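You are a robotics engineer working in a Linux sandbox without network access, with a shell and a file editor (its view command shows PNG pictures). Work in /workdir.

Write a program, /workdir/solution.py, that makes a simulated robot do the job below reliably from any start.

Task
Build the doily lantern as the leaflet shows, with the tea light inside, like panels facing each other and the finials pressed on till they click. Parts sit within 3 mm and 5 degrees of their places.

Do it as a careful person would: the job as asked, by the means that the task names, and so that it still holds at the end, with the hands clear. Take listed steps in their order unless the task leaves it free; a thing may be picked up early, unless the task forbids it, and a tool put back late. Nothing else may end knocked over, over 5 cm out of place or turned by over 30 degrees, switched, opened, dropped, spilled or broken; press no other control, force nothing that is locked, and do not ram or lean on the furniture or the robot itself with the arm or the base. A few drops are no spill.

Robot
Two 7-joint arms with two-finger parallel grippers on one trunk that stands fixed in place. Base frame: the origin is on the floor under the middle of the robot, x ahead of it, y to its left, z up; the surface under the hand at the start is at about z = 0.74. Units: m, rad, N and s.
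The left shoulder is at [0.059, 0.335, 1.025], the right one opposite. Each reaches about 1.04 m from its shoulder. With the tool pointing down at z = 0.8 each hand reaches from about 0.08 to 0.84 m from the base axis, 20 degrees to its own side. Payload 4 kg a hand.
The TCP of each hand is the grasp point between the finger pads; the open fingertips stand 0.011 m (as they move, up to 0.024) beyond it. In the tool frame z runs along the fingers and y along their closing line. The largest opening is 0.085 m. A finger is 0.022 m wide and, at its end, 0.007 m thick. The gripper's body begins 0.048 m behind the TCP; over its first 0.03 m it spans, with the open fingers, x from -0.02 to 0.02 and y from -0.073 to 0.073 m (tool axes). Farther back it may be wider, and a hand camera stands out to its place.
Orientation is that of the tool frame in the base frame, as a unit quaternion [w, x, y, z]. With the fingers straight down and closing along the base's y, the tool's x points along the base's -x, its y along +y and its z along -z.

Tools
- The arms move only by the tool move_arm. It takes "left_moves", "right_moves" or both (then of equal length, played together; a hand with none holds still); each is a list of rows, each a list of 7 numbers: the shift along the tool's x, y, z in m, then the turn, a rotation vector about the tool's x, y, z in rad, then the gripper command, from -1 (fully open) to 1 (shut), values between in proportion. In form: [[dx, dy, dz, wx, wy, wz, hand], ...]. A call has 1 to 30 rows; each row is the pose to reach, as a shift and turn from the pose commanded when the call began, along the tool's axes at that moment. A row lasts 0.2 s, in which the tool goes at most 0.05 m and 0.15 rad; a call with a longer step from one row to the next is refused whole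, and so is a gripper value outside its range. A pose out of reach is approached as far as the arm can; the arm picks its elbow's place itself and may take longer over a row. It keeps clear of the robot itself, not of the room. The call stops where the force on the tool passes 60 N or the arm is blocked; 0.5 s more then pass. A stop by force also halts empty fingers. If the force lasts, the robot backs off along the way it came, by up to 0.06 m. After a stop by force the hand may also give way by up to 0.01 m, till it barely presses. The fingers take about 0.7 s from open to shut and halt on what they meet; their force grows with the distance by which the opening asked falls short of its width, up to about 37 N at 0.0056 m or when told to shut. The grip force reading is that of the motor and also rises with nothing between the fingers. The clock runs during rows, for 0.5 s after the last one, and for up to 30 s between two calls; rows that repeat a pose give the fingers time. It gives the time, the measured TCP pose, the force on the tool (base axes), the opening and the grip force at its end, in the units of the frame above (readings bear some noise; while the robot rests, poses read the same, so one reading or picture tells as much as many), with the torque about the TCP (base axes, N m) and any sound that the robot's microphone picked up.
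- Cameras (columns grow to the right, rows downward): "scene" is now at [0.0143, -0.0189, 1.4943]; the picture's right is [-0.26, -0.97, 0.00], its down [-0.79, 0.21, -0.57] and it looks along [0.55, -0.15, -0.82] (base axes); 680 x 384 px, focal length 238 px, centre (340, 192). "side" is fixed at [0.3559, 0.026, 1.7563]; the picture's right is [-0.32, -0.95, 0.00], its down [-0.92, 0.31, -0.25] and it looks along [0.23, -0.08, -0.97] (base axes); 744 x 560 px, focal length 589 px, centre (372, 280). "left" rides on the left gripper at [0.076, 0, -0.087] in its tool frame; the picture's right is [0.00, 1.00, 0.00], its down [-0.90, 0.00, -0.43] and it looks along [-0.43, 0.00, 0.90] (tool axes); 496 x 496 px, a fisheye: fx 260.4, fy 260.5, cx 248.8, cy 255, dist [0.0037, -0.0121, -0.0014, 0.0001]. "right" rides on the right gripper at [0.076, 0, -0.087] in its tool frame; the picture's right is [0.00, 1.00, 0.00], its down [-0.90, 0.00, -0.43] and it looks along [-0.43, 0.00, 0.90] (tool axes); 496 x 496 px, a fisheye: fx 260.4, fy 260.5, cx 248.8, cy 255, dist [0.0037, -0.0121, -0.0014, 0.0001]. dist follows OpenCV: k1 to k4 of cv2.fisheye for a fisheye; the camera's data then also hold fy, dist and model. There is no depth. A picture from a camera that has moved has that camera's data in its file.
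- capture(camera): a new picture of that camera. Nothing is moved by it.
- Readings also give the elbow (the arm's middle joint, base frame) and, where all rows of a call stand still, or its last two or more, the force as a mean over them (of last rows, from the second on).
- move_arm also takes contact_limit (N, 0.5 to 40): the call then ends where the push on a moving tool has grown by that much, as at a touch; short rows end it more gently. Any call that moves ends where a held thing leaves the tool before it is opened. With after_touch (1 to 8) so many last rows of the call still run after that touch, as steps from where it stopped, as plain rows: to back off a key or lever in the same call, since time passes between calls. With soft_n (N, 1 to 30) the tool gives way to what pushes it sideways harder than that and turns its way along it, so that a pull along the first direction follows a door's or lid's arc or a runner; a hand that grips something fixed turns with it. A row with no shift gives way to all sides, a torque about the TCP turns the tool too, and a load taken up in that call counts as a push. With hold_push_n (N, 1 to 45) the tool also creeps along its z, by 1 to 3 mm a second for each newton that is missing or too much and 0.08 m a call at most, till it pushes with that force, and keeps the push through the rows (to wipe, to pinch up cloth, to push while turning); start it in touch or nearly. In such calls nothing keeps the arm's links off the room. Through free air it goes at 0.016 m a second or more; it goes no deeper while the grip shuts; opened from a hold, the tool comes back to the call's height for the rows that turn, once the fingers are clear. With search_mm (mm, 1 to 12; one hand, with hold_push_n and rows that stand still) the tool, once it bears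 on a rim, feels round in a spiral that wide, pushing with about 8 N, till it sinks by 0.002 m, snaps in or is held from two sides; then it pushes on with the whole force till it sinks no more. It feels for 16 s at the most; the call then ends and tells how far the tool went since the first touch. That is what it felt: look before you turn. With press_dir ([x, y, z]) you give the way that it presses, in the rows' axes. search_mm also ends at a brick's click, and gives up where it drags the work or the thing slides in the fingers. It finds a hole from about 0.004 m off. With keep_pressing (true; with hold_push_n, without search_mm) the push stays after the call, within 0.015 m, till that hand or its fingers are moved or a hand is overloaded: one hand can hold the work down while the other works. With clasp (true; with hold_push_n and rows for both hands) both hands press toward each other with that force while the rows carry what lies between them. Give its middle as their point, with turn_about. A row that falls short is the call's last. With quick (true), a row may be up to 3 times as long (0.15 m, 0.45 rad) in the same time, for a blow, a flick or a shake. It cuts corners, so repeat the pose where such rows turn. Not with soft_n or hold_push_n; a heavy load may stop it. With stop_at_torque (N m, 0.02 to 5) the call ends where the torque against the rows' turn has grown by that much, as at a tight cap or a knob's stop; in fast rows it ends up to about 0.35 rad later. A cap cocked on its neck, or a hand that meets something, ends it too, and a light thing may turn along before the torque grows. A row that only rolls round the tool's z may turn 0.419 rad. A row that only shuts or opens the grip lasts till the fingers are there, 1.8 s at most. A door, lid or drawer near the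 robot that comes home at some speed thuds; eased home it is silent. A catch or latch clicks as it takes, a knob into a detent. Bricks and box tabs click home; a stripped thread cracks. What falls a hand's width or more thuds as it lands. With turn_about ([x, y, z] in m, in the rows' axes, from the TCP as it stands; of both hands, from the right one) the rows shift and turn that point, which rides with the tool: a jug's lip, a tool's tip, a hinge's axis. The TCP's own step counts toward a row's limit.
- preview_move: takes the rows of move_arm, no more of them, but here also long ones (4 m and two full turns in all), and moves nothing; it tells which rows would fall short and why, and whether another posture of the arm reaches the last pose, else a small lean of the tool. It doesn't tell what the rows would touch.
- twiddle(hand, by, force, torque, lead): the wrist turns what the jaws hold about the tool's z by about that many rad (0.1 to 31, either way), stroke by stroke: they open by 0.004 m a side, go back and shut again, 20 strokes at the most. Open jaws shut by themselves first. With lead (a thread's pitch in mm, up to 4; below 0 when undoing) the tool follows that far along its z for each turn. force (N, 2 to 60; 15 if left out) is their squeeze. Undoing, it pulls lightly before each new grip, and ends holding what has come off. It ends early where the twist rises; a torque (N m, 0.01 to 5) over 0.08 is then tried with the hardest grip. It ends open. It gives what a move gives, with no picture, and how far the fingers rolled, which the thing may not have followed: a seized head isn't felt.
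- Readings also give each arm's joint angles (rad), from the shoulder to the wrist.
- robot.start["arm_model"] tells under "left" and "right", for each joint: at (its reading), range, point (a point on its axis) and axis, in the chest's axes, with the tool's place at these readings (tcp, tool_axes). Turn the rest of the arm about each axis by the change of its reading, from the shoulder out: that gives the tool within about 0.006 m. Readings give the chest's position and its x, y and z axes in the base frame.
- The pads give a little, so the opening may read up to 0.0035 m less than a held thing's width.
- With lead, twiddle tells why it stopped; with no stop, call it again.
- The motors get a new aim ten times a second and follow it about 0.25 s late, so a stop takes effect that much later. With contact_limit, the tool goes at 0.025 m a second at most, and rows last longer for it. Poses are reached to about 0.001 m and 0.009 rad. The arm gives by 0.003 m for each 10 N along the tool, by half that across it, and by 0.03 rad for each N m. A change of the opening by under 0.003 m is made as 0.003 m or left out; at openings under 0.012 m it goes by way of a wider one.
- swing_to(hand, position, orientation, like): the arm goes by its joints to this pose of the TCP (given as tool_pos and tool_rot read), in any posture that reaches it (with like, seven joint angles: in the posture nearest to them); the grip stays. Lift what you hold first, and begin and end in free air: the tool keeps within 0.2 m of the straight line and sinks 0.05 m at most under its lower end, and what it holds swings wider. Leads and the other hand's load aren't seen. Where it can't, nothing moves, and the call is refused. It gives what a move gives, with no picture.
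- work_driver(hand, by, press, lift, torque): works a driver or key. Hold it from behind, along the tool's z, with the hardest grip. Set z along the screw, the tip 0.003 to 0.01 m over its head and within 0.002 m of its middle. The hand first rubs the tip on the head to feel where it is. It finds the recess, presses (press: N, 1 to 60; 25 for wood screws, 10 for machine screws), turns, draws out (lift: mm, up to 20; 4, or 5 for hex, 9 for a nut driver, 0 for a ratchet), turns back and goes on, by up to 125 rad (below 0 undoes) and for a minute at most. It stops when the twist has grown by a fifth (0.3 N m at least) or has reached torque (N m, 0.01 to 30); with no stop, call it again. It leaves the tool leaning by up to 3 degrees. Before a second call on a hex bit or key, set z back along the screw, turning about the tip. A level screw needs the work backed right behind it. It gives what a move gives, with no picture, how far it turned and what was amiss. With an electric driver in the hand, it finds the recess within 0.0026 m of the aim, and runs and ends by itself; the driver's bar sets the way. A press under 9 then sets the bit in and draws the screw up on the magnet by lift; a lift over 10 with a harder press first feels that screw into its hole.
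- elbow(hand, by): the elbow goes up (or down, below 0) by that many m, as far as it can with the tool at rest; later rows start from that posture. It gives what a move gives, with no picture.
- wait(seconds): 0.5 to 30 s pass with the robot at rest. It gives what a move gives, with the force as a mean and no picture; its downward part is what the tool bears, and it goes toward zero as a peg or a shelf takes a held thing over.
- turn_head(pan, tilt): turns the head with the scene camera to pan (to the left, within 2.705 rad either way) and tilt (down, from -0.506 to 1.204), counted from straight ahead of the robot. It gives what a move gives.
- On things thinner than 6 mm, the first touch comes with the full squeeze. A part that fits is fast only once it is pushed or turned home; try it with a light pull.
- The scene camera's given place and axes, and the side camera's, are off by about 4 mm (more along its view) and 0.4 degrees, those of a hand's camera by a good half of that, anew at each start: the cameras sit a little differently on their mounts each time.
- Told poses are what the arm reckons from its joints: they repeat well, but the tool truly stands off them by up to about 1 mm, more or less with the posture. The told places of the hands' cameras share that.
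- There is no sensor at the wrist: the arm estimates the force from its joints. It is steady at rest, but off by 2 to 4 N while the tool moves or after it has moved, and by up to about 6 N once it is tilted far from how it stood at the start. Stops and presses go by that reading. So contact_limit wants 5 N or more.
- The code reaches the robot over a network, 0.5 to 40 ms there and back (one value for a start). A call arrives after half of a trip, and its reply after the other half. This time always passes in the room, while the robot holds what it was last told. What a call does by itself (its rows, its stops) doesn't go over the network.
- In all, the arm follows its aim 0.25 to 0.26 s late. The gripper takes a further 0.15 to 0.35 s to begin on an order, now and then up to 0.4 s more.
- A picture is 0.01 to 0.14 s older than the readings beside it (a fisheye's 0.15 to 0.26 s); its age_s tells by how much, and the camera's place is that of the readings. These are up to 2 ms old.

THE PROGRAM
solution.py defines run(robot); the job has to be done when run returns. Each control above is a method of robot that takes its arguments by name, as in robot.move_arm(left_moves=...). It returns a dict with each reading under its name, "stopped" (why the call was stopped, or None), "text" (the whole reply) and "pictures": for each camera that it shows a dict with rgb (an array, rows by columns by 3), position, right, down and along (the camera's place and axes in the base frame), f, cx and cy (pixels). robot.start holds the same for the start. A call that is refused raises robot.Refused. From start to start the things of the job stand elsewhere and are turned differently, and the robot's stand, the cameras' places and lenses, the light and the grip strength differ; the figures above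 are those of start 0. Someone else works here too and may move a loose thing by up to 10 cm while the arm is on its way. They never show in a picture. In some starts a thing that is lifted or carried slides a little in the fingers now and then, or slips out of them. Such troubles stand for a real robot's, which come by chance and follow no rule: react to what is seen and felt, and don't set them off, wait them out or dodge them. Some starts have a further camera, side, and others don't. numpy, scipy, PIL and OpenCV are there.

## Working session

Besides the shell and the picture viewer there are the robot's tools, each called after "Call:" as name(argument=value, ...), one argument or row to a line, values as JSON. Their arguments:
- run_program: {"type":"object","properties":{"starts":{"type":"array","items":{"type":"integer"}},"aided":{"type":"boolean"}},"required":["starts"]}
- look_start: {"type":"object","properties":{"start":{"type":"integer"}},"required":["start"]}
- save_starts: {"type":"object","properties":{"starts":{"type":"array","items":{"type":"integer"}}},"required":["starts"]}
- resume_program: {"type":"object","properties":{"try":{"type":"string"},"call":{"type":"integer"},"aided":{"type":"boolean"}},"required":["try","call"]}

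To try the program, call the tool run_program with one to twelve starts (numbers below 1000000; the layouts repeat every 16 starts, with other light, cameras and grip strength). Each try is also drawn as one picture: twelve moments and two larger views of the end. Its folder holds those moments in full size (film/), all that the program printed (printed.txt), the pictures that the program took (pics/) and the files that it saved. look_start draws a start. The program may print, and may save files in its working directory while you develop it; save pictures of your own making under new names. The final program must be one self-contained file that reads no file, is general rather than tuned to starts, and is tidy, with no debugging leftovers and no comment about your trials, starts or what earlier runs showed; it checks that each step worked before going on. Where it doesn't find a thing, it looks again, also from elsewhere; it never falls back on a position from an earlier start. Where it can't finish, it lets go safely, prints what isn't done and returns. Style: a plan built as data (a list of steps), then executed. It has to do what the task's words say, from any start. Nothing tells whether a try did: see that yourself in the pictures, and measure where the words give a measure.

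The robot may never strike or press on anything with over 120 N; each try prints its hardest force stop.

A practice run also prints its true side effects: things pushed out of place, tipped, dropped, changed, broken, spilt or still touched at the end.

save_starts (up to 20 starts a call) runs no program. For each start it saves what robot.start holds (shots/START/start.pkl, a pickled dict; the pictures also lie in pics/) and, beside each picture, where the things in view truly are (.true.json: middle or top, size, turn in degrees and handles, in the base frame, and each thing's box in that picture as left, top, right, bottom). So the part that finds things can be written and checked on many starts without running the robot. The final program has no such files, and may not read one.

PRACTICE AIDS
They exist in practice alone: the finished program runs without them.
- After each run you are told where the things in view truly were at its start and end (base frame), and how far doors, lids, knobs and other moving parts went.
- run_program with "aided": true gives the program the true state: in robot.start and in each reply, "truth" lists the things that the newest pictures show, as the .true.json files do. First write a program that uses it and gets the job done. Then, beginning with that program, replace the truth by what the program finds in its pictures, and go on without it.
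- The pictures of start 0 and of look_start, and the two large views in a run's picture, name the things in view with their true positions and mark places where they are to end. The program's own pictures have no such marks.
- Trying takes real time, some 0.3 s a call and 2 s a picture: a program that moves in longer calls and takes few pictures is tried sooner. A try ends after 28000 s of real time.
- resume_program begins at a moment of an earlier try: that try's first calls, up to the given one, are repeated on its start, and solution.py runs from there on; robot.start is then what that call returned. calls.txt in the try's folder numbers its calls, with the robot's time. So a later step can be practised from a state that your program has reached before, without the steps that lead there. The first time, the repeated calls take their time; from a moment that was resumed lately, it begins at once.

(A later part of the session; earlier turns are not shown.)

```bash
cd /workdir/dev; cat p2_view.py p3_arm.py
```

```text
# ---------------------------------------------------------------- pictures and the fitting of shapes to them

PLAIN_TOP = np.array([(.28, -.57), (.98, .45)])


class Mount:
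    """How a camera truly sits, counted from where it is said to sit."""

    def __init__(self):
        self.local = np.eye(4)


class View:
    """One picture, with its camera and the state of both hands."""

    def __init__(self, camera, picture, mount, tools, widths):
        self.camera, self.mount, self.tools, self.widths = camera, mount, tools, widths
        axes = np.column_stack([picture[k] for k in ('right', 'down', 'along')])
        self.told = pose(picture['position'], Rotation.from_matrix(axes).as_matrix())
        self.local = np.eye(4)
        self.focal = np.array([picture['f'], picture.get('fy', picture['f'])], float)
        self.centre = np.array([picture['cx'], picture['cy']], float)
        self.dist = np.array(picture['dist']) if picture.get('model') == 'fisheye' else None
        self.rgb = np.asarray(picture['rgb'], np.uint8)
        self.size = np.array(self.rgb.shape[1::-1])
        self.image = self.rgb / self.white().astype(np.float32)
        self.nearest, self.known, self.remote = None, None, {}

    def white(self):
        """The colour of the table top, the commonest light colour in the picture."""
        pixels = self.rgb[::4, ::4].reshape(-1, 3)
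        light = pixels[pixels.min(1) > 0.6 * np.percentile(pixels.min(1), 90)]
        return np.maximum(np.median(light, axis=0), 1) if len(light) else np.ones(3, np.float32)

    def classes(self):
        """The material that each pixel's colour suggests."""
        r, g, b = np.moveaxis(cv2.GaussianBlur(self.image, (0, 0), 0.6) + 0.03, 2, 0)
        u, w, light = np.log(g / r), np.log(b / g), np.maximum(r, b)
        strength, hue = np.hypot(u, w), np.arctan2(w, u) / DEG
        grey = strength < 0.055 + 0.025 / light
        return np.select([grey & (light > 0.55), grey, light < 0.24, (hue > -60) & (hue < 20),
                          (hue >= 20) & (hue < 100), (hue >= 100) | (hue < -176), (w < -0.45) & (hue > -122),
                          (hue > -133) & (light > 0.42)],
                         [WHITE, BLACK, DARK, TEAL, BLUE, PINK, BRASS, TAN], BROWN).astype(np.uint8)

    def linear(self):
        return self.image ** 2.2

    def rims(self):
        """The sharp edges in and round white, by which a white thing shows on the white table."""
        light = np.log(self.image.mean(2) + .1)
        fine, coarse = [np.stack(np.gradient(cv2.GaussianBlur(light, (0, 0), blur))[::-1], -1) for blur in (1, 3)]
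        slopes = np.moveaxis(1000 * unit(fine) * np.maximum(norm(fine) - norm(coarse), 0)[..., None], -1, 0)
        near_white = ndimage.binary_dilation(self.classes == WHITE, iterations=2)
        return (cv2.Canny(*slopes.astype(np.int16, order='C'), 6, 12, L2gradient=True) > 0) & near_white

    def allow_for(self, bodies):
        """Notes, on a coarse grid, how near the grippers and these bodies come and which materials they show."""
        pixels = np.moveaxis(np.mgrid[2:self.size[1] + 2:4, 2:self.size[0] + 2:4][::-1], 0, -1)
        hits = cast(self.placed(bodies), self.eye, self.rays(pixels.reshape(-1, 2)))
        depth, material, index = [a.reshape(pixels.shape[:2]) for a in hits]
        depth[ndimage.binary_dilation(index >= len(bodies))] = 0
        self.nearest, self.remote = ndimage.minimum_filter(depth, 3), {}
        self.known = np.array([ndimage.binary_dilation((index >= 0) & ((material == m) | (m == WHITE)))
                               for m in range(len(COLOURS))])
        self.known[WAX] |= ndimage.binary_dilation(index >= 0) & ndimage.binary_dilation(material == WHITE)
        self.known[WAX] |= self.known[PINK] | self.known[BLUE]

    def probe(self, points, wanted):
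        """For each point the material seen, the pixels from there to a wanted one, and whether that tells anything."""
        known = self.known[list(wanted)].any(0)
        if wanted not in self.remote:
            explained = known.repeat(4, 0).repeat(4, 1)[:self.size[1], :self.size[0]]
            marked = self.rims if wanted == (WAX,) else np.isin(self.classes, wanted)
            self.remote[wanted] = ndimage.distance_transform_edt(explained | ~marked).astype(np.float16)
        pixels = self.project(points)
        column, row = np.moveaxis(np.clip(pixels.round(), 0, self.size - 1).astype(int), -1, 0)
        seen, cell = self.classes[row, column], (row // 4, column // 4)
        masked = (self.nearest[cell] < norm(points - self.eye) - .015) | known[cell]
        return seen, self.remote[wanted][row, column], self.inside(pixels) & (seen != BLACK) & ~masked

    @property
    def T(self):
        return self.told @ self.mount.local @ self.local

    @property
    def eye(self):
        return self.T[:3, 3]

    def placed(self, bodies):
        """The shapes and poses of these bodies and of both grippers when the picture was taken."""
        return ([(b.shape, b.seen_at(self)) for b in bodies]
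                + [(hand_shape(round(self.widths[name], 3)), T) for name, T in self.tools.items()])

    def shows(self, bodies, points):
        return in_sight(self.placed(bodies), self.eye, points) & self.inside(self.project(points))

    def bend(self, angle):
        return angle * (1 + sum(k * angle ** (2 * i + 2) for i, k in enumerate(self.dist)))

    def project(self, points):
        c = apply(inv(self.T), points)
        r = np.maximum(norm(c[..., :2]), 1e-9)
        angle = np.minimum(np.arctan2(r, c[..., 2]), 1.45)
        radius = np.tan(angle) if self.dist is None else self.bend(angle)
        return c[..., :2] * (radius / r)[..., None] * self.focal + self.centre

    def rays(self, pixels):
        d = (np.asarray(pixels, float) - self.centre) / self.focal
        radius = np.maximum(norm(d), 1e-9)
        if self.dist is None:
            angle = np.arctan(radius)
        else:
            grid = np.linspace(0, 1.45, 600)
            angle = np.interp(radius, self.bend(grid), grid)
        c = np.concatenate([d * (np.sin(angle) / radius)[..., None], np.cos(angle)[..., None]], -1)
        return c @ self.T[:3, :3].T

    def onto(self, pixels, height):
        """Where the rays of these pixels meet a level plane."""
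        rays, origin = self.rays(pixels), self.eye
        return origin + rays * ((height - origin[2]) / np.minimum(rays[..., 2], -1e-3))[..., None]

    def inside(self, pixels, margin=4):
        ok = np.all((pixels > margin) & (pixels < self.size - 1 - margin), -1)
        return ok if self.dist is None else ok & (norm((pixels - self.centre) / self.focal) < 0.99)

    def sample(self, pixels, image=None):
        image = self.image if image is None else image
        at = [pixels[..., 1], pixels[..., 0]]
        if image.ndim == 2:
            return ndimage.map_coordinates(image, at, order=1, mode='nearest')
        return np.stack([self.sample(pixels, image[..., c]) for c in range(image.shape[2])], -1)


def find_edges(view, body, scene, reach):
    """Looks for the body's outline within reach pixels of where its pose puts it.

    Returns the outline samples that should be visible (in the body's frame), their normals in the
    picture, the pixels at which an edge was found, and a weight that is 0 where there was none.
    """
    T, eye, edges = body.seen_at(view), view.eye, body.shape.edges
    sight = unit(apply(inv(T), eye) - edges[:, 0])
    facing = np.einsum('nij,nj->ni', edges[:, 2:], sight)
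    keep = (facing.max(1) > 0) & (facing.min(1) <= 0) & (norm(np.cross(edges[:, 1], sight)) > 0.25)
    keep &= view.inside(view.project(apply(T, edges[:, 0])), reach + 3)
    edges, inner = edges[keep], body.shape.edge_materials[keep]
    points = apply(T, edges[:, 0])
    pixels = view.project(points)
    tangent = unit(view.project(apply(T, edges[:, 0] + 1e-5 * edges[:, 1])) - pixels)
    normal = tangent[:, ::-1] * (1, -1)
    outward = view.project(apply(T, edges[:, 0] + 1e-5 * (edges[:, 2] + edges[:, 3]))) - pixels
    normal *= np.sign(np.sum(normal * outward, 1))[:, None]
    probes = pixels + normal * np.array([-2.5, -0.4, 0.7, 2.5])[:, None, None]
    hits = cast(view.placed(scene), eye, view.rays(probes.reshape(-1, 2)))
    depth, material, index = [a.reshape(4, -1) for a in hits]
    own = index == scene.index(body)
    keep = own[1] & (material[1] == inner) & (material[2] == material[3])
    keep &= np.all(own | (depth > norm(points - eye) - 2 * MM), 0)
    keep &= np.abs(depth[1] - norm(points - eye)) < 12 * MM
    step = COLOURS[material[2]] - COLOURS[inner]
    ground = view.onto(pixels, TABLE)[:, :2]
    busy = np.where(index[2] < 0, np.any((ground < PLAIN_TOP[0]) | (ground > PLAIN_TOP[1]), 1), material[2] == WHITE)
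    shaded = (index[2] < 0) & ~busy & (inner == TAN) & (points[:, 2] < TABLE + .06)
    step[shaded] -= step[shaded].mean(1, keepdims=True)
    keep &= norm(step) > 0.1
    edges, pixels, tangent, normal, step, busy, shaded = [
        a[keep] for a in (edges, pixels, tangent, normal, step, busy, shaded)]
    offsets = np.arange(-reach - 1.5, reach + 1.51, 0.5)
    grid = (pixels[:, None, None] + normal[:, None, None] * offsets[:, None, None]
            + tangent[:, None, None] * np.array([-1.5, -0.5, 0.5, 1.5])[:, None])
    profile = view.sample(grid).mean(2)
    change = profile[:, 3:] - profile[:, :-3]
    slope = np.where(busy[:, None], norm(change), np.einsum('nsc,nc->ns', change, unit(step)))
    pale = (inner == WAX)[keep]
    slope[pale] = 3 * np.abs(slope[pale])
    offsets = offsets[:-3] + 0.75
    mid = slope[:, 1:-1]
    peaks = np.where((mid >= slope[:, :-2]) & (mid >= slope[:, 2:]), mid, 0)
    strength = np.minimum(peaks, 0.6 * norm(step)[:, None] + 0.1 * peaks)
    best = np.argmax(strength * np.exp(-0.5 * (offsets[1:-1] / reach) ** 2), 1)
    rows = np.arange(len(best))
    light = view.sample(grid, view.linear).mean(2)
    rise = light[:, 3:] - light[:, :-3]
    around = np.clip(best[:, None] + np.arange(-1, 4), 0, len(offsets) - 1)
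    hue = np.where(shaded[:, None], step, rise[rows, best + 1])
    rise = np.einsum('nsc,nc->ns', rise[rows[:, None], around], unit(hue))
    top = np.argmax(rise[:, 1:-1], 1)
    a, b, c = (rise[rows, top + k] for k in range(3))
    shift = offsets[around[rows, top + 1]] + np.clip(0.25 * (c - a) / np.maximum(2 * b - a - c, 1e-6), -0.3, 0.3)
    weight = np.clip((peaks[rows, best] - 0.03) / 0.12, 0, 1)
    return edges[:, 0], normal, pixels + normal * shift[:, None], weight


def screw_rows(T, points, gradient):
    """Derivative of residuals by a small shift and turn in the axes of T."""
    return np.hstack([gradient @ T[:3, :3], np.cross(points - T[:3, 3], gradient) @ T[:3, :3]])


def spread(shift, angle, T=np.eye(4)):
    """The stiffness that holds a pose T to so many mm along and degrees about the axes from which T is counted."""
    deviations = np.concatenate([np.broadcast_to(shift, 3) * MM, np.broadcast_to(angle, 3) * DEG])
    root = block_diag(T[:3, :3], T[:3, :3]) / deviations[:, None]
    return root.T @ root


def fit(views, free, scene, anchors=(), reaches=(6, 4, 2.5, 2)):
    """Fits poses to the edges in the views.

    free maps bodies, mounts and views to their spread; anchors are bodies whose edges count
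    although they stay. Returns for each body how many samples of its outline were found and expected.
    """
    items = list(free)
    slot = {item: slice(6 * i, 6 * i + 6) for i, item in enumerate(items)}
    start = {item: item.local.copy() for item in items}
    prior = block_diag(*free.values())
    bodies = [b for b in items if isinstance(b, Body)] + list(anchors)
    scene = list(scene) + [b for b in bodies if b not in scene]
    for reach in reaches:
        found = [(v, b) + find_edges(v, b, scene, reach) for v in views for b in bodies]
        found = [f for f in found if len(f[2])]
        for scale in (reach / 2, reach / 3, reach / 4, reach / 4):
            drift = np.concatenate([np.r_[D[:3, 3], rotvec(D)] for D in (inv(start[i]) @ i.local for i in items)])
            H, g = prior, prior @ drift
            tally = {b: np.zeros(2) for b in bodies}
            for view, body, local, normal, target, weight in found:
                T = body.seen_at(view)
                points = apply(T, local)
                moved = view.project(points + 1e-6 * np.vstack([np.zeros(3), np.eye(3)])[:, None])
                miss = np.sum((moved[0] - target) * normal, 1)
                gradient = np.sum((moved[1:] - moved[0]) * normal, 2).T / 1e-6
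                J = np.zeros((len(miss), len(g)))
                for item in set(body.lineage()).intersection(slot):
                    J[:, slot[item]] = screw_rows(item.seen_at(view), points, gradient)
                for item in {view, view.mount}.intersection(slot):
                    J[:, slot[item]] = -screw_rows(view.T, points, gradient)
                w = weight / (1 + (miss / scale) ** 2) ** 2
                H, g = H + J.T @ (J * w[:, None]), g + J.T @ (w * miss)
                tally[body] += np.sum((weight > 0.1) / (1 + miss ** 4)), len(miss)
            delta = -np.linalg.solve(H, g)
            for item in items:
                d = delta[slot[item]]
                item.local = item.local @ pose(d[:3], rotation(d[3:]))
    return tally


def share(tally, *bodies):
    """The share of the bodies' outlines that a fit has found."""
    found, expected = np.sum([tally[b] for b in bodies], 0)
    return found / max(expected, 8)


# ---------------------------------------------------------------- the arms

SWAYS = [(0, 0, 0), (1, 0, 0), (0, 1, 0), (-1, 0, 0), (0, -1, 0), (1, 1, 0), (-1, -1, 0)]


class Trouble(Exception):
    """A step did not go as planned."""


class Astray(Trouble):
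    """A thing is not where it was thought to be."""

    def __init__(self, body, why):
        super().__init__(f'the {body.name} {why}')
        self.body = body


def rotations(axis, angles):
    return Rotation.from_rotvec(np.outer(angles, axis)).as_matrix()


def zyz(R):
    return np.column_stack([np.arctan2(R[:, 1, 2], R[:, 0, 2]), np.arccos(np.clip(R[:, 2, 2], -1, 1)),
                            np.arctan2(R[:, 2, 1], -R[:, 2, 0])])


class Kinematics:
    """Forward and inverse kinematics of one arm, good enough to choose among its postures."""

    SWIVELS = np.arange(-60, 61, 7.5) * DEG

    def __init__(self, model, chest):
        self.rest, self.range = np.array(model['at']), np.array(model['range'])
        self.points = apply(chest, model['point'])
        self.axes = unit(np.array(model['axis']) @ chest[:3, :3].T)
        self.tool = chest @ pose(model['tcp'], Rotation.from_matrix(np.array(model['tool_axes']).T).as_matrix())
        joints, axes, tool = [a[0] for a in self.forward(np.zeros((1, 7)))]
        self.signs = np.sign([axes[i, 1 if i % 2 else 2] for i in range(7)])
        self.upright = tool[:3, :3]
        self.shoulder = np.r_[joints[0, :2], joints[1, 2]]
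        self.upper, self.fore, self.wrist = np.diff(np.r_[joints[1::2, 2], tool[2, 3]])

    def within(self, q):
        return np.clip(q, self.range[:, 0] + .1, self.range[:, 1] - .1)

    def forward(self, q):
        """Joint points, joint axes and tool poses for rows of joint angles."""
        T = np.tile(np.eye(4), (len(q), 1, 1))
        joints, axes = [], []
        for point, axis, angles in zip(self.points, self.axes, (q - self.rest).T):
            joints.append(T[:, :3, :3] @ point + T[:, :3, 3])
            axes.append(T[:, :3, :3] @ axis)
            step = np.tile(np.eye(4), (len(q), 1, 1))
            step[:, :3, :3] = rotations(axis, angles)
            step[:, :3, 3] = point - step[:, :3, :3] @ point
            T = T @ step
        return np.stack(joints, 1), np.stack(axes, 1), T @ self.tool

    def tool_at(self, q):
        return self.forward(q[None])[2][0]

    def inverse(self, T):
        """For each swivel of the elbow: joint angles, elbow, wrist and the least room left to a limit."""
        wrist = T[:3, 3] - self.wrist * T[:3, 2]
        span, along = norm(wrist - self.shoulder), unit(wrist - self.shoulder)
        bend = np.arccos(np.clip((span ** 2 - self.upper ** 2 - self.fore ** 2) / (2 * self.upper * self.fore),
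                                 -1, 0.9999))
        rise = np.arctan2(self.fore * np.sin(bend), self.upper + self.fore * np.cos(bend))
        up = unit(EZ - along[2] * along)
        out = np.outer(np.cos(self.SWIVELS), up) + np.outer(np.sin(self.SWIVELS), np.cross(up, along))
        z, y = np.cos(rise) * along + np.sin(rise) * out, np.cross(out, along)
        upper = np.stack([np.cross(y, z), y, z], -1)
        hand = np.swapaxes(upper @ rotation(EY * bend), 1, 2) @ T[:3, :3] @ self.upright.T
        shoulder = zyz(upper)
        back = np.abs(shoulder[:, 0]) + np.abs(shoulder[:, 2]) > np.pi
        shoulder[back] = wrap(shoulder[back] * (1, -1, 1) + (np.pi, 0, np.pi))
        q = np.column_stack([shoulder, np.full(len(z), bend), zyz(hand)]) * self.signs
        room = np.minimum(q - self.range[:, 0], self.range[:, 1] - q)
        room[:, 3] = np.minimum(room[:, 3], bend - 0.35)
        room = np.minimum(room.min(1), np.abs(q[:, [1, 5]]).min(1) - 0.05)
        return q, self.shoulder + self.upper * z, wrist, room


class Hand:
    """One arm's readings and its basic moves. T is the measured pose of the tool and aim the commanded one."""

    def __init__(self, rig, name, model, chest):
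        self.rig, self.name, self.side = rig, name, 1 if name == 'left' else -1
        self.kinematics = Kinematics(model, chest)
        self.mount, self.command, self.aim = Mount(), -1.0, None
        self.load, self.grip, self.held_width = None, None, 0.0

    def read(self, reply):
        w, x, y, z = reply[self.name + '_tool_rot']
        self.T = pose(reply[self.name + '_tool_pos'], Rotation.from_quat([x, y, z, w]).as_matrix())
        self.q = np.array(reply[self.name + '_joint angles'])
        self.elbow = np.array(reply[self.name + '_elbow'])
        self.force = np.array(reply[self.name + '_ft_force'])
        self.width = reply[self.name + '_width']
        if self.aim is None:
            self.aim = self.T

    def seen_at(self, view):
        return view.tools[self.name]

    def play(self, path, **options):
        """One call of move_arm through these poses."""
        steps = [inv(self.aim) @ T for T in path]
        rows = [[*map(float, D[:3, 3]), *map(float, rotvec(D)), self.command] for D in steps]
        reply = self.rig.call('move_arm', **{self.name + '_moves': rows}, **options)
        if 'hold_push_n' in options:
            self.aim = self.T
        elif reply['stopped']:
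            line = [blend(A, B, s) for A, B in zip([self.aim] + path, path) for s in np.linspace(0, 1, 21)]
            self.aim = min(line, key=lambda T: norm(T[:3, 3] - self.T[:3, 3]))
        else:
            self.aim = path[-1]
        self.rig.check_loads()
        return reply

    def move(self, *poses, step=0.03, **options):
        """Goes straight through the poses; returns why it was stopped, or None."""
        path, last = [], self.aim
        for T in poses:
            distance, angle = gap(last, T)
            n = max(1, int(np.ceil(max(distance / step, angle / min(0.13, 4 * step)))))
            path += [blend(last, T, (k + 1) / n) for k in range(n)]
            last = T
        for first in range(0, len(path), 30):
            stopped = self.play(path[first:first + 30], **options)['stopped']
            if stopped:
                return stopped

    def settle(self, T, point):
        """Goes to a pose. As the joints move in steps, it tries slight leans until a carried point is on the spot."""
        misses = [np.zeros(3)]
        for sway in SWAYS:
            self.move(shifted(about(point, turn(sway, 0.25 * DEG)) @ T, -np.mean(misses, 0)))
            miss = apply(self.T @ inv(T), point) - point
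            misses.append(miss + np.mean(misses, 0))
            if norm(miss[:2]) < 0.35 * MM:
                break
        log('    settle', len(misses) - 1, (miss * 1000).round(1))

    def stay(self, n=1, **options):
        return self.play([self.aim] * n, **options)

    def open_to(self, width):
        self.command = float(np.clip(1 - 2 * width / OPEN, -1, 1))
        self.stay()

    def rise(self, height):
        """Goes straight up by as much of the height as the arm can."""
        for h in np.linspace(height, 0, 4, endpoint=False):
            if self.kinematics.inverse(raised(self.aim, h))[3].max() > 0:
                return self.move(raised(self.aim, h), step=.01, contact_limit=10)

    def swing(self, T, q):
        """Goes by the joints to a pose, in the posture nearest to q."""
        x, y, z, w = map(float, Rotation.from_matrix(T[:3, :3]).as_quat())
        stopped = self.rig.call('swing_to', hand=self.name, position=[float(v) for v in T[:3, 3]],
                                orientation=[w, x, y, z], like=[float(v) for v in q])['stopped']
        self.aim = self.T if stopped else T
        self.rig.check_loads()
        if stopped:
            raise Trouble(f'the {self.name} arm was stopped on its way: {stopped}')


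class Rig:
    """The robot: both hands and the cameras."""

    def __init__(self, robot):
        self.robot, self.clicks, start = robot, 0, robot.start
        chest = pose(start['chest position'], np.array(start['chest axes']).T)
        self.hands = {n: Hand(self, n, start['arm_model'][n], chest) for n in ('left', 'right')}
        self.left, self.right = self.hands['left'], self.hands['right']
        self.left.other, self.right.other = self.right, self.left
        self.take(start)

    def take(self, reply):
        for hand in self.hands.values():
            hand.read(reply)

    def call(self, control, **arguments):
        reply = getattr(self.robot, control)(**arguments)
        self.take(reply)
        self.clicks += any(line.startswith('heard') and ('snap' in line or 'click' in line)
                           for line in reply['text'].splitlines())
        return reply

    def check_loads(self):
        for hand in self.hands.values():
            body = hand.load
            if body and hand.width < max(hand.held_width - 0.004, 0.0012):
                hand.load = None
                body.put(body.T)
                raise Astray(body, 'slipped out of the fingers')

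    def look(self, *cameras):
        """One view from each of the cameras."""
        tools = {n: h.T for n, h in self.hands.items()}
        widths = {n: h.width for n, h in self.hands.items()}
        views = []
        for camera in cameras:
            picture = self.robot.capture(camera=camera)['pictures'][camera]
            view = View(camera, picture, self.hands[camera].mount if camera in tools else Mount(), tools, widths)
            if camera in tools:
                hand = self.hands[camera]
                tools[camera] = hand.T = pose(hand.T[:3, 3], view.told @ inv(LENS))
                view.told = hand.T @ LENS
            views.append(view)
        return views
```

```bash
cd /workdir/dev; cat p4_space.py p5_find.py
```

```text
# ---------------------------------------------------------------- free space and ways through it

LINK_RADII = np.array([.062, .052, .048])
WRIST_END = 0.135
TRUNK = 0.16
BOX_CORNERS = np.array(list(itertools.product((0, 1), repeat=3)))


def box_distance(points, boxes):
    """For each box, the signed distance of the nearest point."""
    if not len(points):
        return np.full(len(boxes), np.inf)
    out = np.abs(points[:, None] - boxes.mean(1)) - (boxes[:, 1] - boxes[:, 0]) / 2
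    return (norm(np.maximum(out, 0)) + np.minimum(out.max(-1), 0)).min(0)


def box_corners(boxes):
    return boxes[:, BOX_CORNERS, np.arange(3)]


def segment_distance(points, a, b):
    along = np.clip((points - a) @ (b - a) / norm(b - a) ** 2, 0, 1)
    return norm(points - a - along[:, None] * (b - a))


@functools.lru_cache(None)
def hand_skin(width):
    return Shape(*[box(*zip(lo, hi), BLACK, edged=False) for lo, hi in hand_boxes(width)]).skin


def arm_line(hand, T, elbow):
    """Shoulder, elbow, wrist and the end of the wrist's link."""
    return np.array([hand.kinematics.shoulder, elbow, *apply(T, [-EZ * hand.kinematics.wrist, -EZ * WRIST_END])])


def home(hand):
    """The pose, posture and elbow of a parked arm: on its own side, high over the table's near edge."""
    T = pose((0.34, 0.38 * hand.side, 1.10), DOWN)
    q, elbow = hand.kinematics.inverse(T)[:2]
    return T, q[len(q) // 2], elbow[len(q) // 2]


class Space:
    """What one arm has to keep clear of: things, walls, the table and the other arm, as it stands or once parked."""

    def __init__(self, scene, hand, ignore=(), parked=False, sinking=0.0, extra=(), beside=None):
        self.hand, self.walls, other = hand, scene.walls, hand.other
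        T, elbow = beside or (home(other)[::2] if parked else (other.T, other.elbow))
        tools = [raised(T, -depth) for depth in np.linspace(0, sinking, int(sinking / .04) + 1)]
        self.blinds = [(hand_shape(round(other.width, 3)), T)]
        clouds = [apply(b.T, b.shape.skin) for b in [*scene.bodies, *scene.screens, *scene.lids, *extra]
                  if b not in ignore and hand.load not in b.lineage() and not (parked and b.held)]
        self.points = np.vstack(clouds + [apply(T, hand_skin(round(other.width, 2))) for T in tools])
        lines = [arm_line(other, T, elbow) for T in tools]
        self.links = np.vstack([np.linspace(a, b, 12) for line in lines for a, b in zip(line, line[1:])])
        self.link_radii = np.tile(np.repeat(LINK_RADII, 12), len(lines))

    def box_gaps(self, T, boxes):
        """How far each box, given in the frame T, is from the nearest obstacle."""
        local = apply(inv(T), self.points)
        local = local[np.all((local > boxes[:, 0].min(0) - .03) & (local < boxes[:, 1].max(0) + .03), 1)]
        corners = apply(T, box_corners(boxes))
        gaps = [box_distance(local, boxes), corners[..., 2].min(1) - TABLE, corners[..., 0].min(1) - TRUNK,
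                (corners @ self.walls[:, :3].T + self.walls[:, 3]).min((1, 2))]
        for radius in np.unique(self.link_radii):
            gaps.append(box_distance(apply(inv(T), self.links[self.link_radii == radius]), boxes) - radius - .02)
        return np.min(gaps, 0)

    def off_walls(self, joints):
        """How far joints of the arm are from the walls and from the trunk."""
        trunk = np.maximum(joints[..., 0] - .08, self.hand.side * joints[..., 1] - .20)
        return np.minimum((joints @ self.walls[:, :3].T + self.walls[:, 3]).min(-1), trunk)

    def link_gaps(self, T, elbow):
        line = arm_line(self.hand, T, elbow)
        high = self.points[self.points[:, 2] > line[1:, 2].min() - 0.1]
        gaps = []
        for a, b, radius in zip(line, line[1:], LINK_RADII):
            near = np.r_[segment_distance(high, a, b), segment_distance(self.links, a, b) - self.link_radii - .02,
                         self.off_walls(b), b[2] - TABLE]
            gaps.append(near.min() - radius)
        return np.array(gaps)

    def gaps(self, T, elbow, width, load=None):
        """Clearance of each piece of the gripper, the arm and the load, a shape at a pose in the tool frame."""
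        gaps = [self.box_gaps(T, hand_boxes(width)), self.link_gaps(T, elbow)]
        if load:
            gaps.append(self.box_gaps(T @ load.local, load.shape.boxes))
        return np.concatenate(gaps)

    def posture(self, poses, widths, margin=0.0):
        """The best posture for a run of nearby poses, as its cost and the joint angles at the first one."""
        kinematics, cost, solutions = self.hand.kinematics, 0, []
        for T in poses:
            q, elbow, _, room = kinematics.inverse(T)
            to_wall = self.off_walls(elbow) - LINK_RADII[0]
            wrapped = np.abs(q - solutions[0][0]).max(1) > 1.2 if solutions else False
            cost = np.maximum(cost, np.where((room < 0.1) | (to_wall < 0.02) | wrapped, np.inf,
                                             3 * np.exp(-np.maximum(room, 0) / 0.15) + np.exp(-to_wall / 0.03)))
            if np.isinf(cost).all():
                return np.inf, None
            solutions.append((q, elbow))
        across = max(0, -self.hand.side * poses[0][1, 3] - 0.08)
        cost = cost + 0.4 * (kinematics.SWIVELS - 0.2 * self.hand.side) ** 2 + 3 * across
        best = np.argmin(cost + 0.01 * np.abs(solutions[0][0] - self.hand.q).max(1))
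        cost = cost[best]
        for T, (_, elbow) in zip(poses[::-1], solutions[::-1]):
            gaps = np.min([self.gaps(T, elbow[best], width) for width in widths], 0) - margin
            gaps[[2, 3, 6, 7]] -= 0.004
            gaps[8:] -= 0.008
            if gaps.min() < 0:
                return np.inf, None
            cost += 0.3 * np.exp(-gaps / 0.005).sum() / len(poses)
        return cost, solutions[0][0][best]

    def clear(self, a, b, margin):
        """Whether the arm stays clear while its joints go from a to b."""
        hand = self.hand
        q = np.linspace(a, b, int(np.abs(b - a) @ (.7, .7, .5, .6, .35, .45, .12) / 0.02) + 2)
        joints, _, tools = hand.kinematics.forward(q)
        order = np.random.default_rng(0).permutation(len(q))
        return all(np.all(self.gaps(tools[i], joints[i, 3], hand.width, hand.load) > margin) for i in order)

    def routes(self, q):
        """Chains of postures that lead clear of everything from the present one to q, the shortest first."""
        hand, start = self.hand, self.hand.q
        joints, _, tools = hand.kinematics.forward(np.array([start, q]))
        at_ends = np.minimum(*[self.gaps(T, j[3], hand.width, hand.load) for T, j in zip(tools, joints)])
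        margin = np.minimum(at_ends - 0.004, 0.022)
        lift = -np.eye(7)[1] * hand.kinematics.signs[1]
        fold = np.eye(7)[3] * hand.kinematics.signs[3]
        chains = [[]]
        for up in [a * lift + b * fold for a, b in ((.08, 0), (.16, 0), (.26, 0), (.3, .2), (.42, .15), (.55, .35))]:
            chains += [[(start + q) / 2 + up], [start + up], [q + up], [start + up, q + up]]
        for up in (.3 * lift + .2 * fold, .55 * lift + .35 * fold):
            chains += [[start + up, np.r_[start[:k], q[k:]] + up, q + up] for k in (6, 4)]
            chains += [[start + up, np.r_[q[:k], start[k:]] + up, q + up] for k in (6, 4)]
        for chain in chains:
            chain = [start] + [hand.kinematics.within(v) for v in chain] + [q]
            if all(self.clear(a, b, margin) for a, b in zip(chain, chain[1:])):
                yield chain
        yield from self.detours(start, q, margin)

    def detours(self, start, goal, margin):
        """Grows random chains of rising postures from both ends, and yields those that meet."""
        kinematics, random, trees = self.hand.kinematics, np.random.default_rng(0), [[[start]], [[goal]]]
        for k in range(500):
            near, far = trees[k % 2], trees[1 - k % 2]
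            chain = near[random.integers(len(near))]
            q = kinematics.within(chain[-1] + random.normal(size=7) * (.2, .2, .2, .3, .4, .3, .4))
            old, new = kinematics.forward(np.array([chain[-1], q]))[2][:, :3, 3]
            if new[2] > min(old[2], 1.0) and new[0] > .25 and self.clear(chain[-1], q, margin):
                near.append(chain + [q])
                rest = min(far, key=lambda other: norm(other[-1] - q))
                if self.clear(q, rest[-1], margin):
                    yield (near[-1] + rest[::-1])[::-1 if k % 2 else 1]


def follow(hand, a, b, T, splits=5):
    """Swings from the posture a to b, where the tool is at T; in halves if it would sag, swing wide or is refused."""
    points = hand.kinematics.forward(np.linspace(a, b, 15))[2][:, :3, 3]
    sag = points[[0, -1], 2].min() - points[:, 2].min()
    wide = segment_distance(points, points[0], points[-1] + 1e-6).max()
    if sag < 0.03 and wide < 0.12:
        try:
            return hand.swing(T, b)
        except hand.rig.robot.Refused:
            if splits <= 0:
                raise
    middle = (a + b) / 2
    follow(hand, a, middle, hand.kinematics.tool_at(middle), splits - 1)
    follow(hand, middle, b, T, splits - 1)


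def try_routes(scene, hand, T, q):
    """Takes the tool through free air to T in the posture q, if there is a way; says whether there was."""
    for _ in range(3):
        for chain in itertools.islice(Space(scene, hand).routes(q), 4):
            try:
                for a, b in zip(chain, chain[1:]):
                    follow(hand, a, b, T if b is q else hand.kinematics.tool_at(b))
                return True
            except hand.rig.robot.Refused:
                if norm(hand.q - chain[0]) > 0.02:
                    break
        else:
            break
    return False


def park(scene, hand):
    """Takes a hand home; says whether it got there."""
    T, q, _ = home(hand)
    q[6] = np.clip(hand.q[6], -2.7, 2.7)
    return gap(hand.T, T)[0] < 0.03 or try_routes(scene, hand, hand.kinematics.tool_at(q), q)


def travel(scene, hand, T, q):
    """Parks the other arm and takes this one to T in the posture q."""
    if not park(scene, hand.other):
        park(scene, hand)
        park(scene, hand.other)
    if not (try_routes(scene, hand, T, q) or park(scene, hand) and try_routes(scene, hand, T, q)):
        raise Trouble(f'the {hand.name} arm found no free way')


def camera_at(target, distance, azimuth, pitch):
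    """The tool pose at which the hand's camera looks at a point, pitched that far below the horizontal."""
    C = tool_axes(azimuth, 64.5 * DEG - pitch) @ LENS
    return pose(target - C[:3, 2] * distance, C) @ inv(LENS)


# ---------------------------------------------------------------- finding things

WOOD, YELLOW, PAPER, BARE = (BROWN, DARK), (TAN, BRASS), (PINK, BLUE), (WHITE,)


def grid(xs, ys, zs):
    return np.array(list(itertools.product(*map(np.atleast_1d, (xs, ys, zs)))))


def face(x, y, z):
    return grid(np.linspace(-x, x, int(x / .01) + 2), np.linspace(-y, y, int(y / .01) + 2), z)


def border(x, y, z):
    points = face(x, y, z)
    return points[np.isclose(np.abs(points[:, 0]), x) | np.isclose(np.abs(points[:, 1]), y)]


def circle(radius, z):
    return np.array([(radius * np.cos(a), radius * np.sin(a), z) for a in np.arange(8) * np.pi / 4])


PANEL_PROBES = [(PAPER + (TAN,), .3, grid((-.025, 0, .025), 0, (.05, .09))),
                (PAPER, .2, grid((-.025, .025), 0, (.05, .09))),
                ((TAN,), .2, grid((-.036, .036), 0, (.05, .09)))]
PROBES = {
    'base': [(WOOD, 1, face(.058, .058, DECK)), ((DARK,), .4, grid((-PITCH, PITCH), (-PITCH, PITCH), DECK)),
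             (YELLOW, .4, circle(.0206, .035)), (BARE, .6, border(.076, .076, DECK))],
    'roof': [(WOOD, 1, face(.058, .058, .007)), ((BRASS,), .6, circle(.004, .042)),
             (BARE, .6, border(.074, .074, .007))],
    'post': [((TAN,), .5, grid(0, 0, (.04, .07, .1, .125)))],
    'pink panel': PANEL_PROBES,
    'blue panel': PANEL_PROBES,
    'post rack': [(WOOD, .6, face(.022, .087, .02)), (BARE, .3, border(.040, .105, .02))],
    'panel rack': [(WOOD, .6, face(.04, .071, .0185)), (BARE, .3, border(.057, .089, .0185))],
    'finial': [((BRASS,), 1, grid(0, 0, (.006, .010, .014))), (YELLOW, .5, grid(0, 0, (.002, .019)))],
    'tea light': [(YELLOW, 1, grid(0, 0, (.024, .028))), (BARE, 1, circle(.016, .017))],
}


def lone_panel_probes(paper):
    rim, outside = [border(.036 + d, .0508 + d, 0)[::2, (0, 2, 1)] + EZ * PANEL_HEIGHT / 2 for d in (0, .011)]
    window = grid((-.026, -.012, .012, .026), 0, (.012, .02, .089, .097))
    return [((paper,), .6, window), ((paper, TAN), .6, window), ((TAN,), 1, rim), (BARE, .3, outside)]


LONE_PROBES = {
    'post': [((TAN,), 1, grid((-.005, .005), (-.005, .005), np.linspace(.004, .126, 6))),
             ((TAN,), .1, grid(0, 0, (.136, .144))), (BARE, .15, grid(0, 0, (-.012, .16)))],
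    'pink panel': lone_panel_probes(PINK),
    'blue panel': lone_panel_probes(BLUE),
    'roof': [(WOOD, 1, grid(np.linspace(-.06, .06, 5), np.linspace(-.06, .06, 5), .004)),
             ((BRASS,), .3, circle(.004, .042)), (BARE, .5, border(.074, .074, .004)[::3])],
    'base': [(WOOD, 1, grid(np.linspace(-.06, .06, 5), np.linspace(-.06, .06, 5), DECK)), *PROBES['base'][1:3],
             (BARE, .5, border(.080, .080, DECK / 2)[::3])],
    'tea light': [((WAX,), 1, np.vstack([circle(.019, 0), circle(.019, .017)])), (BARE, 1.2, circle(.012, .008)),
                  (YELLOW, .25, grid(0, 0, (.024, .028)))],
    'finial': PROBES['finial'],
}


def evidence(views, wanted, points, slack=0.5):
    """How far the views agree that the points have a wanted colour, within slack pixels: 1 for yes, -1 for bare table."""
    value = np.full(len(COLOURS), -0.3)
    value[[WHITE, TEAL]], value[list(wanted)] = -1, 1
    total = count = 0
    for view in views:
        seen, distance, telling = view.probe(points, wanted)
        total, count = total + telling * np.maximum(value[seen], 1 - distance / slack), count + telling
    return total / np.maximum(count, min(len(views), 2))


def search(views, bodies, area, turns, cell):
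    """Slides and turns a group of bodies over an area (low and high corner), best matches first.

    Yields a score up to 1 and the motion that takes the group there.
    """
    pivot = apply(bodies[0].T, bodies[0].shape.middle) * (1, 1, 0)
    layers = {}
    for body in bodies:
        for wanted, weight, points in PROBES[body.name]:
            for p in apply(body.T, points) - pivot:
                layers.setdefault((wanted, round(p[2] / .004) * .004), []).append((*p[:2], weight / len(points)))
    probes = np.vstack(list(layers.values()))
    pad = int(norm(probes[:, :2]).max() / cell) + 2
    nx, ny = ((np.asarray(area[1]) - area[0]) / cell).astype(int) + 1
    xy = np.moveaxis(np.mgrid[-pad:nx + pad, -pad:ny + pad], 0, -1) * cell + area[0]
    scores = np.zeros((len(turns), nx, ny), np.float32)
    for (wanted, z), layer in layers.items():
        seen = evidence(views, wanted, np.dstack([xy, np.full(xy.shape[:2], z)])).astype(np.float32)
        layer = np.array(layer)
        for score, angle in zip(scores, turns):
            cells = (layer[:, :2] @ turn(EZ, angle)[:2, :2].T / cell).round().astype(int) + pad
            for (i, j), weight in zip(cells, layer[:, 2] / probes[:, 2].sum()):
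                score += float(weight) * seen[i:i + nx, j:j + ny]
    scores = 0.7 * scores + 0.3 * ndimage.uniform_filter(scores, (1, 3, 3))
    best, xy = scores.max(0), xy[pad:-pad, pad:-pad]
    while best.max() > 0:
        i, j = np.unravel_index(best.argmax(), best.shape)
        yield best[i, j], flat_pose(*xy[i, j], 0, turns[scores[:, i, j].argmax()]) @ pose(-pivot)
        best[norm(xy - xy[i, j]) < 0.6 * bodies[0].shape.radius + 0.008] = 0


def resemblance(views, name, poses, slack):
    """How well the views' colours match a part at each of the poses; up to 1."""
    probes = LONE_PROBES[name]
    place = lambda points: points @ np.swapaxes(poses[:, :3, :3], 1, 2) + poses[:, None, :3, 3]
    scores = [evidence(views, wanted, place(points), slack).mean(1) for wanted, _, points in probes]
    sunk = TABLE - place(box_corners(SHAPES[name].boxes).reshape(-1, 3))[..., 2].min(1)
    return np.average(scores, 0, [weight for _, weight, _ in probes]) - 20 * np.maximum(sunk - .003, 0)


def tumble(views, body, area, count=9000, keep=50, brood=20):
    """Poses in any attitude and at any height at which a part matches the views' colours, the best first."""
    middle, random = body.shape.middle, np.random.default_rng(0)
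    wanted, _, points = LONE_PROBES[body.name][0]
    cells = grid(*[np.arange(*span, .006) for span in (*np.transpose(area), (TABLE + .003, TABLE + .19))])
    odds = np.maximum(evidence(views, wanted, cells, 8), 1e-3) ** 3
    cells = random.choice(cells, count, p=odds / odds.sum())
    poses = np.tile(np.eye(4), (count, 1, 1))
    square = Rotation.create_group('O').as_matrix()
    poses[:, :3, :3] = rotations(EZ, random.uniform(0, np.pi / 2, count)) @ random.choice(square, count)
    poses[::2, :3, :3] = Rotation.random(count // 2, 0).as_matrix()
    poses[:, :3, 3] = cells - np.einsum('nij,nj->ni', poses[:, :3, :3], random.choice(points, count))
    poses = poses[np.argsort(-resemblance(views, body.name, poses, 10))[:keep]]
    for size in np.geomspace(1, .08, 20):
        steps = random.normal(size=(2, keep * brood, 3)) * np.tile(np.linspace(0, size, brood), keep)[:, None]
        moves = np.tile(np.eye(4), (keep * brood, 1, 1))
        moves[:, :3, :3] = Rotation.from_rotvec(steps[0] * 15 * DEG).as_matrix()
        moves[:, :3, 3] = middle + steps[1] * .12 * body.shape.radius - moves[:, :3, :3] @ middle
        poses = np.repeat(poses, brood, 0) @ moves
        scores = resemblance(views, body.name, poses, 1 + 9 * size)
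        best = scores.reshape(keep, brood).argmax(1) + brood * np.arange(keep)
        poses, scores = poses[best], scores[best]
    found = []
    for T in poses[np.argsort(-scores)]:
        if all(norm(apply(T, middle) - apply(other, middle)) > .012 for other in found):
            found.append(T)
    return found


def find_leaflet(views, nearest):
    """The leaflet's pose: that of the leaning plane on which the views agree best about its print."""
    feet, ys, heights = np.arange(nearest, nearest + .25, .005), np.arange(-.70, .20, .005), np.arange(.015, .2, .005)
    points = grid(feet, ys, heights).reshape(len(feet), len(ys), -1, 3)
    points[..., 0] += points[..., 2] * np.tan(LEAFLET_LEAN)
    inks = []
    for view in views:
        ink = cv2.GaussianBlur(view.image[..., 1], (0, 0), 1.2) - cv2.GaussianBlur(view.image[..., 1], (0, 0), 5)
        pixels = view.project(points + EZ * TABLE)
        open_view = view.inside(pixels, 12) & (view.sample((pixels - 2) / 4, np.isinf(view.nearest) * 1.0) > .5)
        inks.append(view.sample(pixels, np.clip(ink, -.08, .08)) * open_view)
    agreement = (np.sum(inks, 0) ** 2 - np.sum(np.square(inks), 0)).sum(2)
    agreement = ndimage.uniform_filter1d(agreement, int(.38 / .005), axis=1, mode='constant')
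    i, j = np.unravel_index(agreement.argmax(), agreement.shape)
    return pose((feet[i], ys[j], TABLE)) @ turn(EY, LEAFLET_LEAN)


def table_edge(views):
    """How far the table goes to the right."""
    ys = np.arange(-.45, -.95, -.005)
    bare = evidence(views, BARE, grid(np.arange(.36, .74, .02), ys, TABLE)).reshape(-1, len(ys))
    return ys[np.argmax(np.cumsum(np.percentile(bare, 70, axis=0) - 0.3))]


def groove_turn(views, post, scene):
    """The quarter turns that bring a post's x and y axes onto its grooved faces, and how sure that is."""
    across = np.array([-6.2, -1.4, -.7, 0, .7, 1.4, 6.2]) * MM
    darkness = np.zeros(4)
    for k, view in itertools.product(range(4), views):
        T = post.seen_at(view) @ turn(EZ, k * np.pi / 2)
        points = apply(T, grid(.009, across, np.arange(.04, .125, .008))).reshape(len(across), -1, 3)
        rows = view.shows(scene, points).all(0)
        pixels = view.project(points[:, rows])
        if rows.sum() > 2 and T[:3, 0] @ unit(view.eye - points.mean((0, 1))) > 0.15:
            light = view.sample(pixels).sum(-1).mean(1)
            width = norm(pixels[0] - pixels[-1]).mean()
            contrast = 1 - light[1:-1].min() / light[[0, -1]].mean()
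            weight = np.clip((width - 6) / 2, 0, 1) * np.sqrt(rows.mean())
            darkness[k] += weight * np.clip(contrast / 0.1 - 1.4, -1, 1)
    scores = darkness + np.roll(darkness, -1) - darkness.sum() / 2
    return int(scores.argmax()), np.diff(np.sort(scores))[-1]


def paper_colour(views, panel, scene):
    votes = np.zeros(len(COLOURS))
    for view in views:
        points = apply(panel.seen_at(view), grid((-.026, -.02, .02, .026), (-.0017, .0017), (.03, .06, .085, .093)))
        column, row = view.project(points[view.shows(scene, points)]).round().astype(int).T
        votes += np.bincount(view.classes[row, column], minlength=len(COLOURS))
    return 'pink panel' if votes[PINK] > votes[BLUE] else 'blue panel'
```

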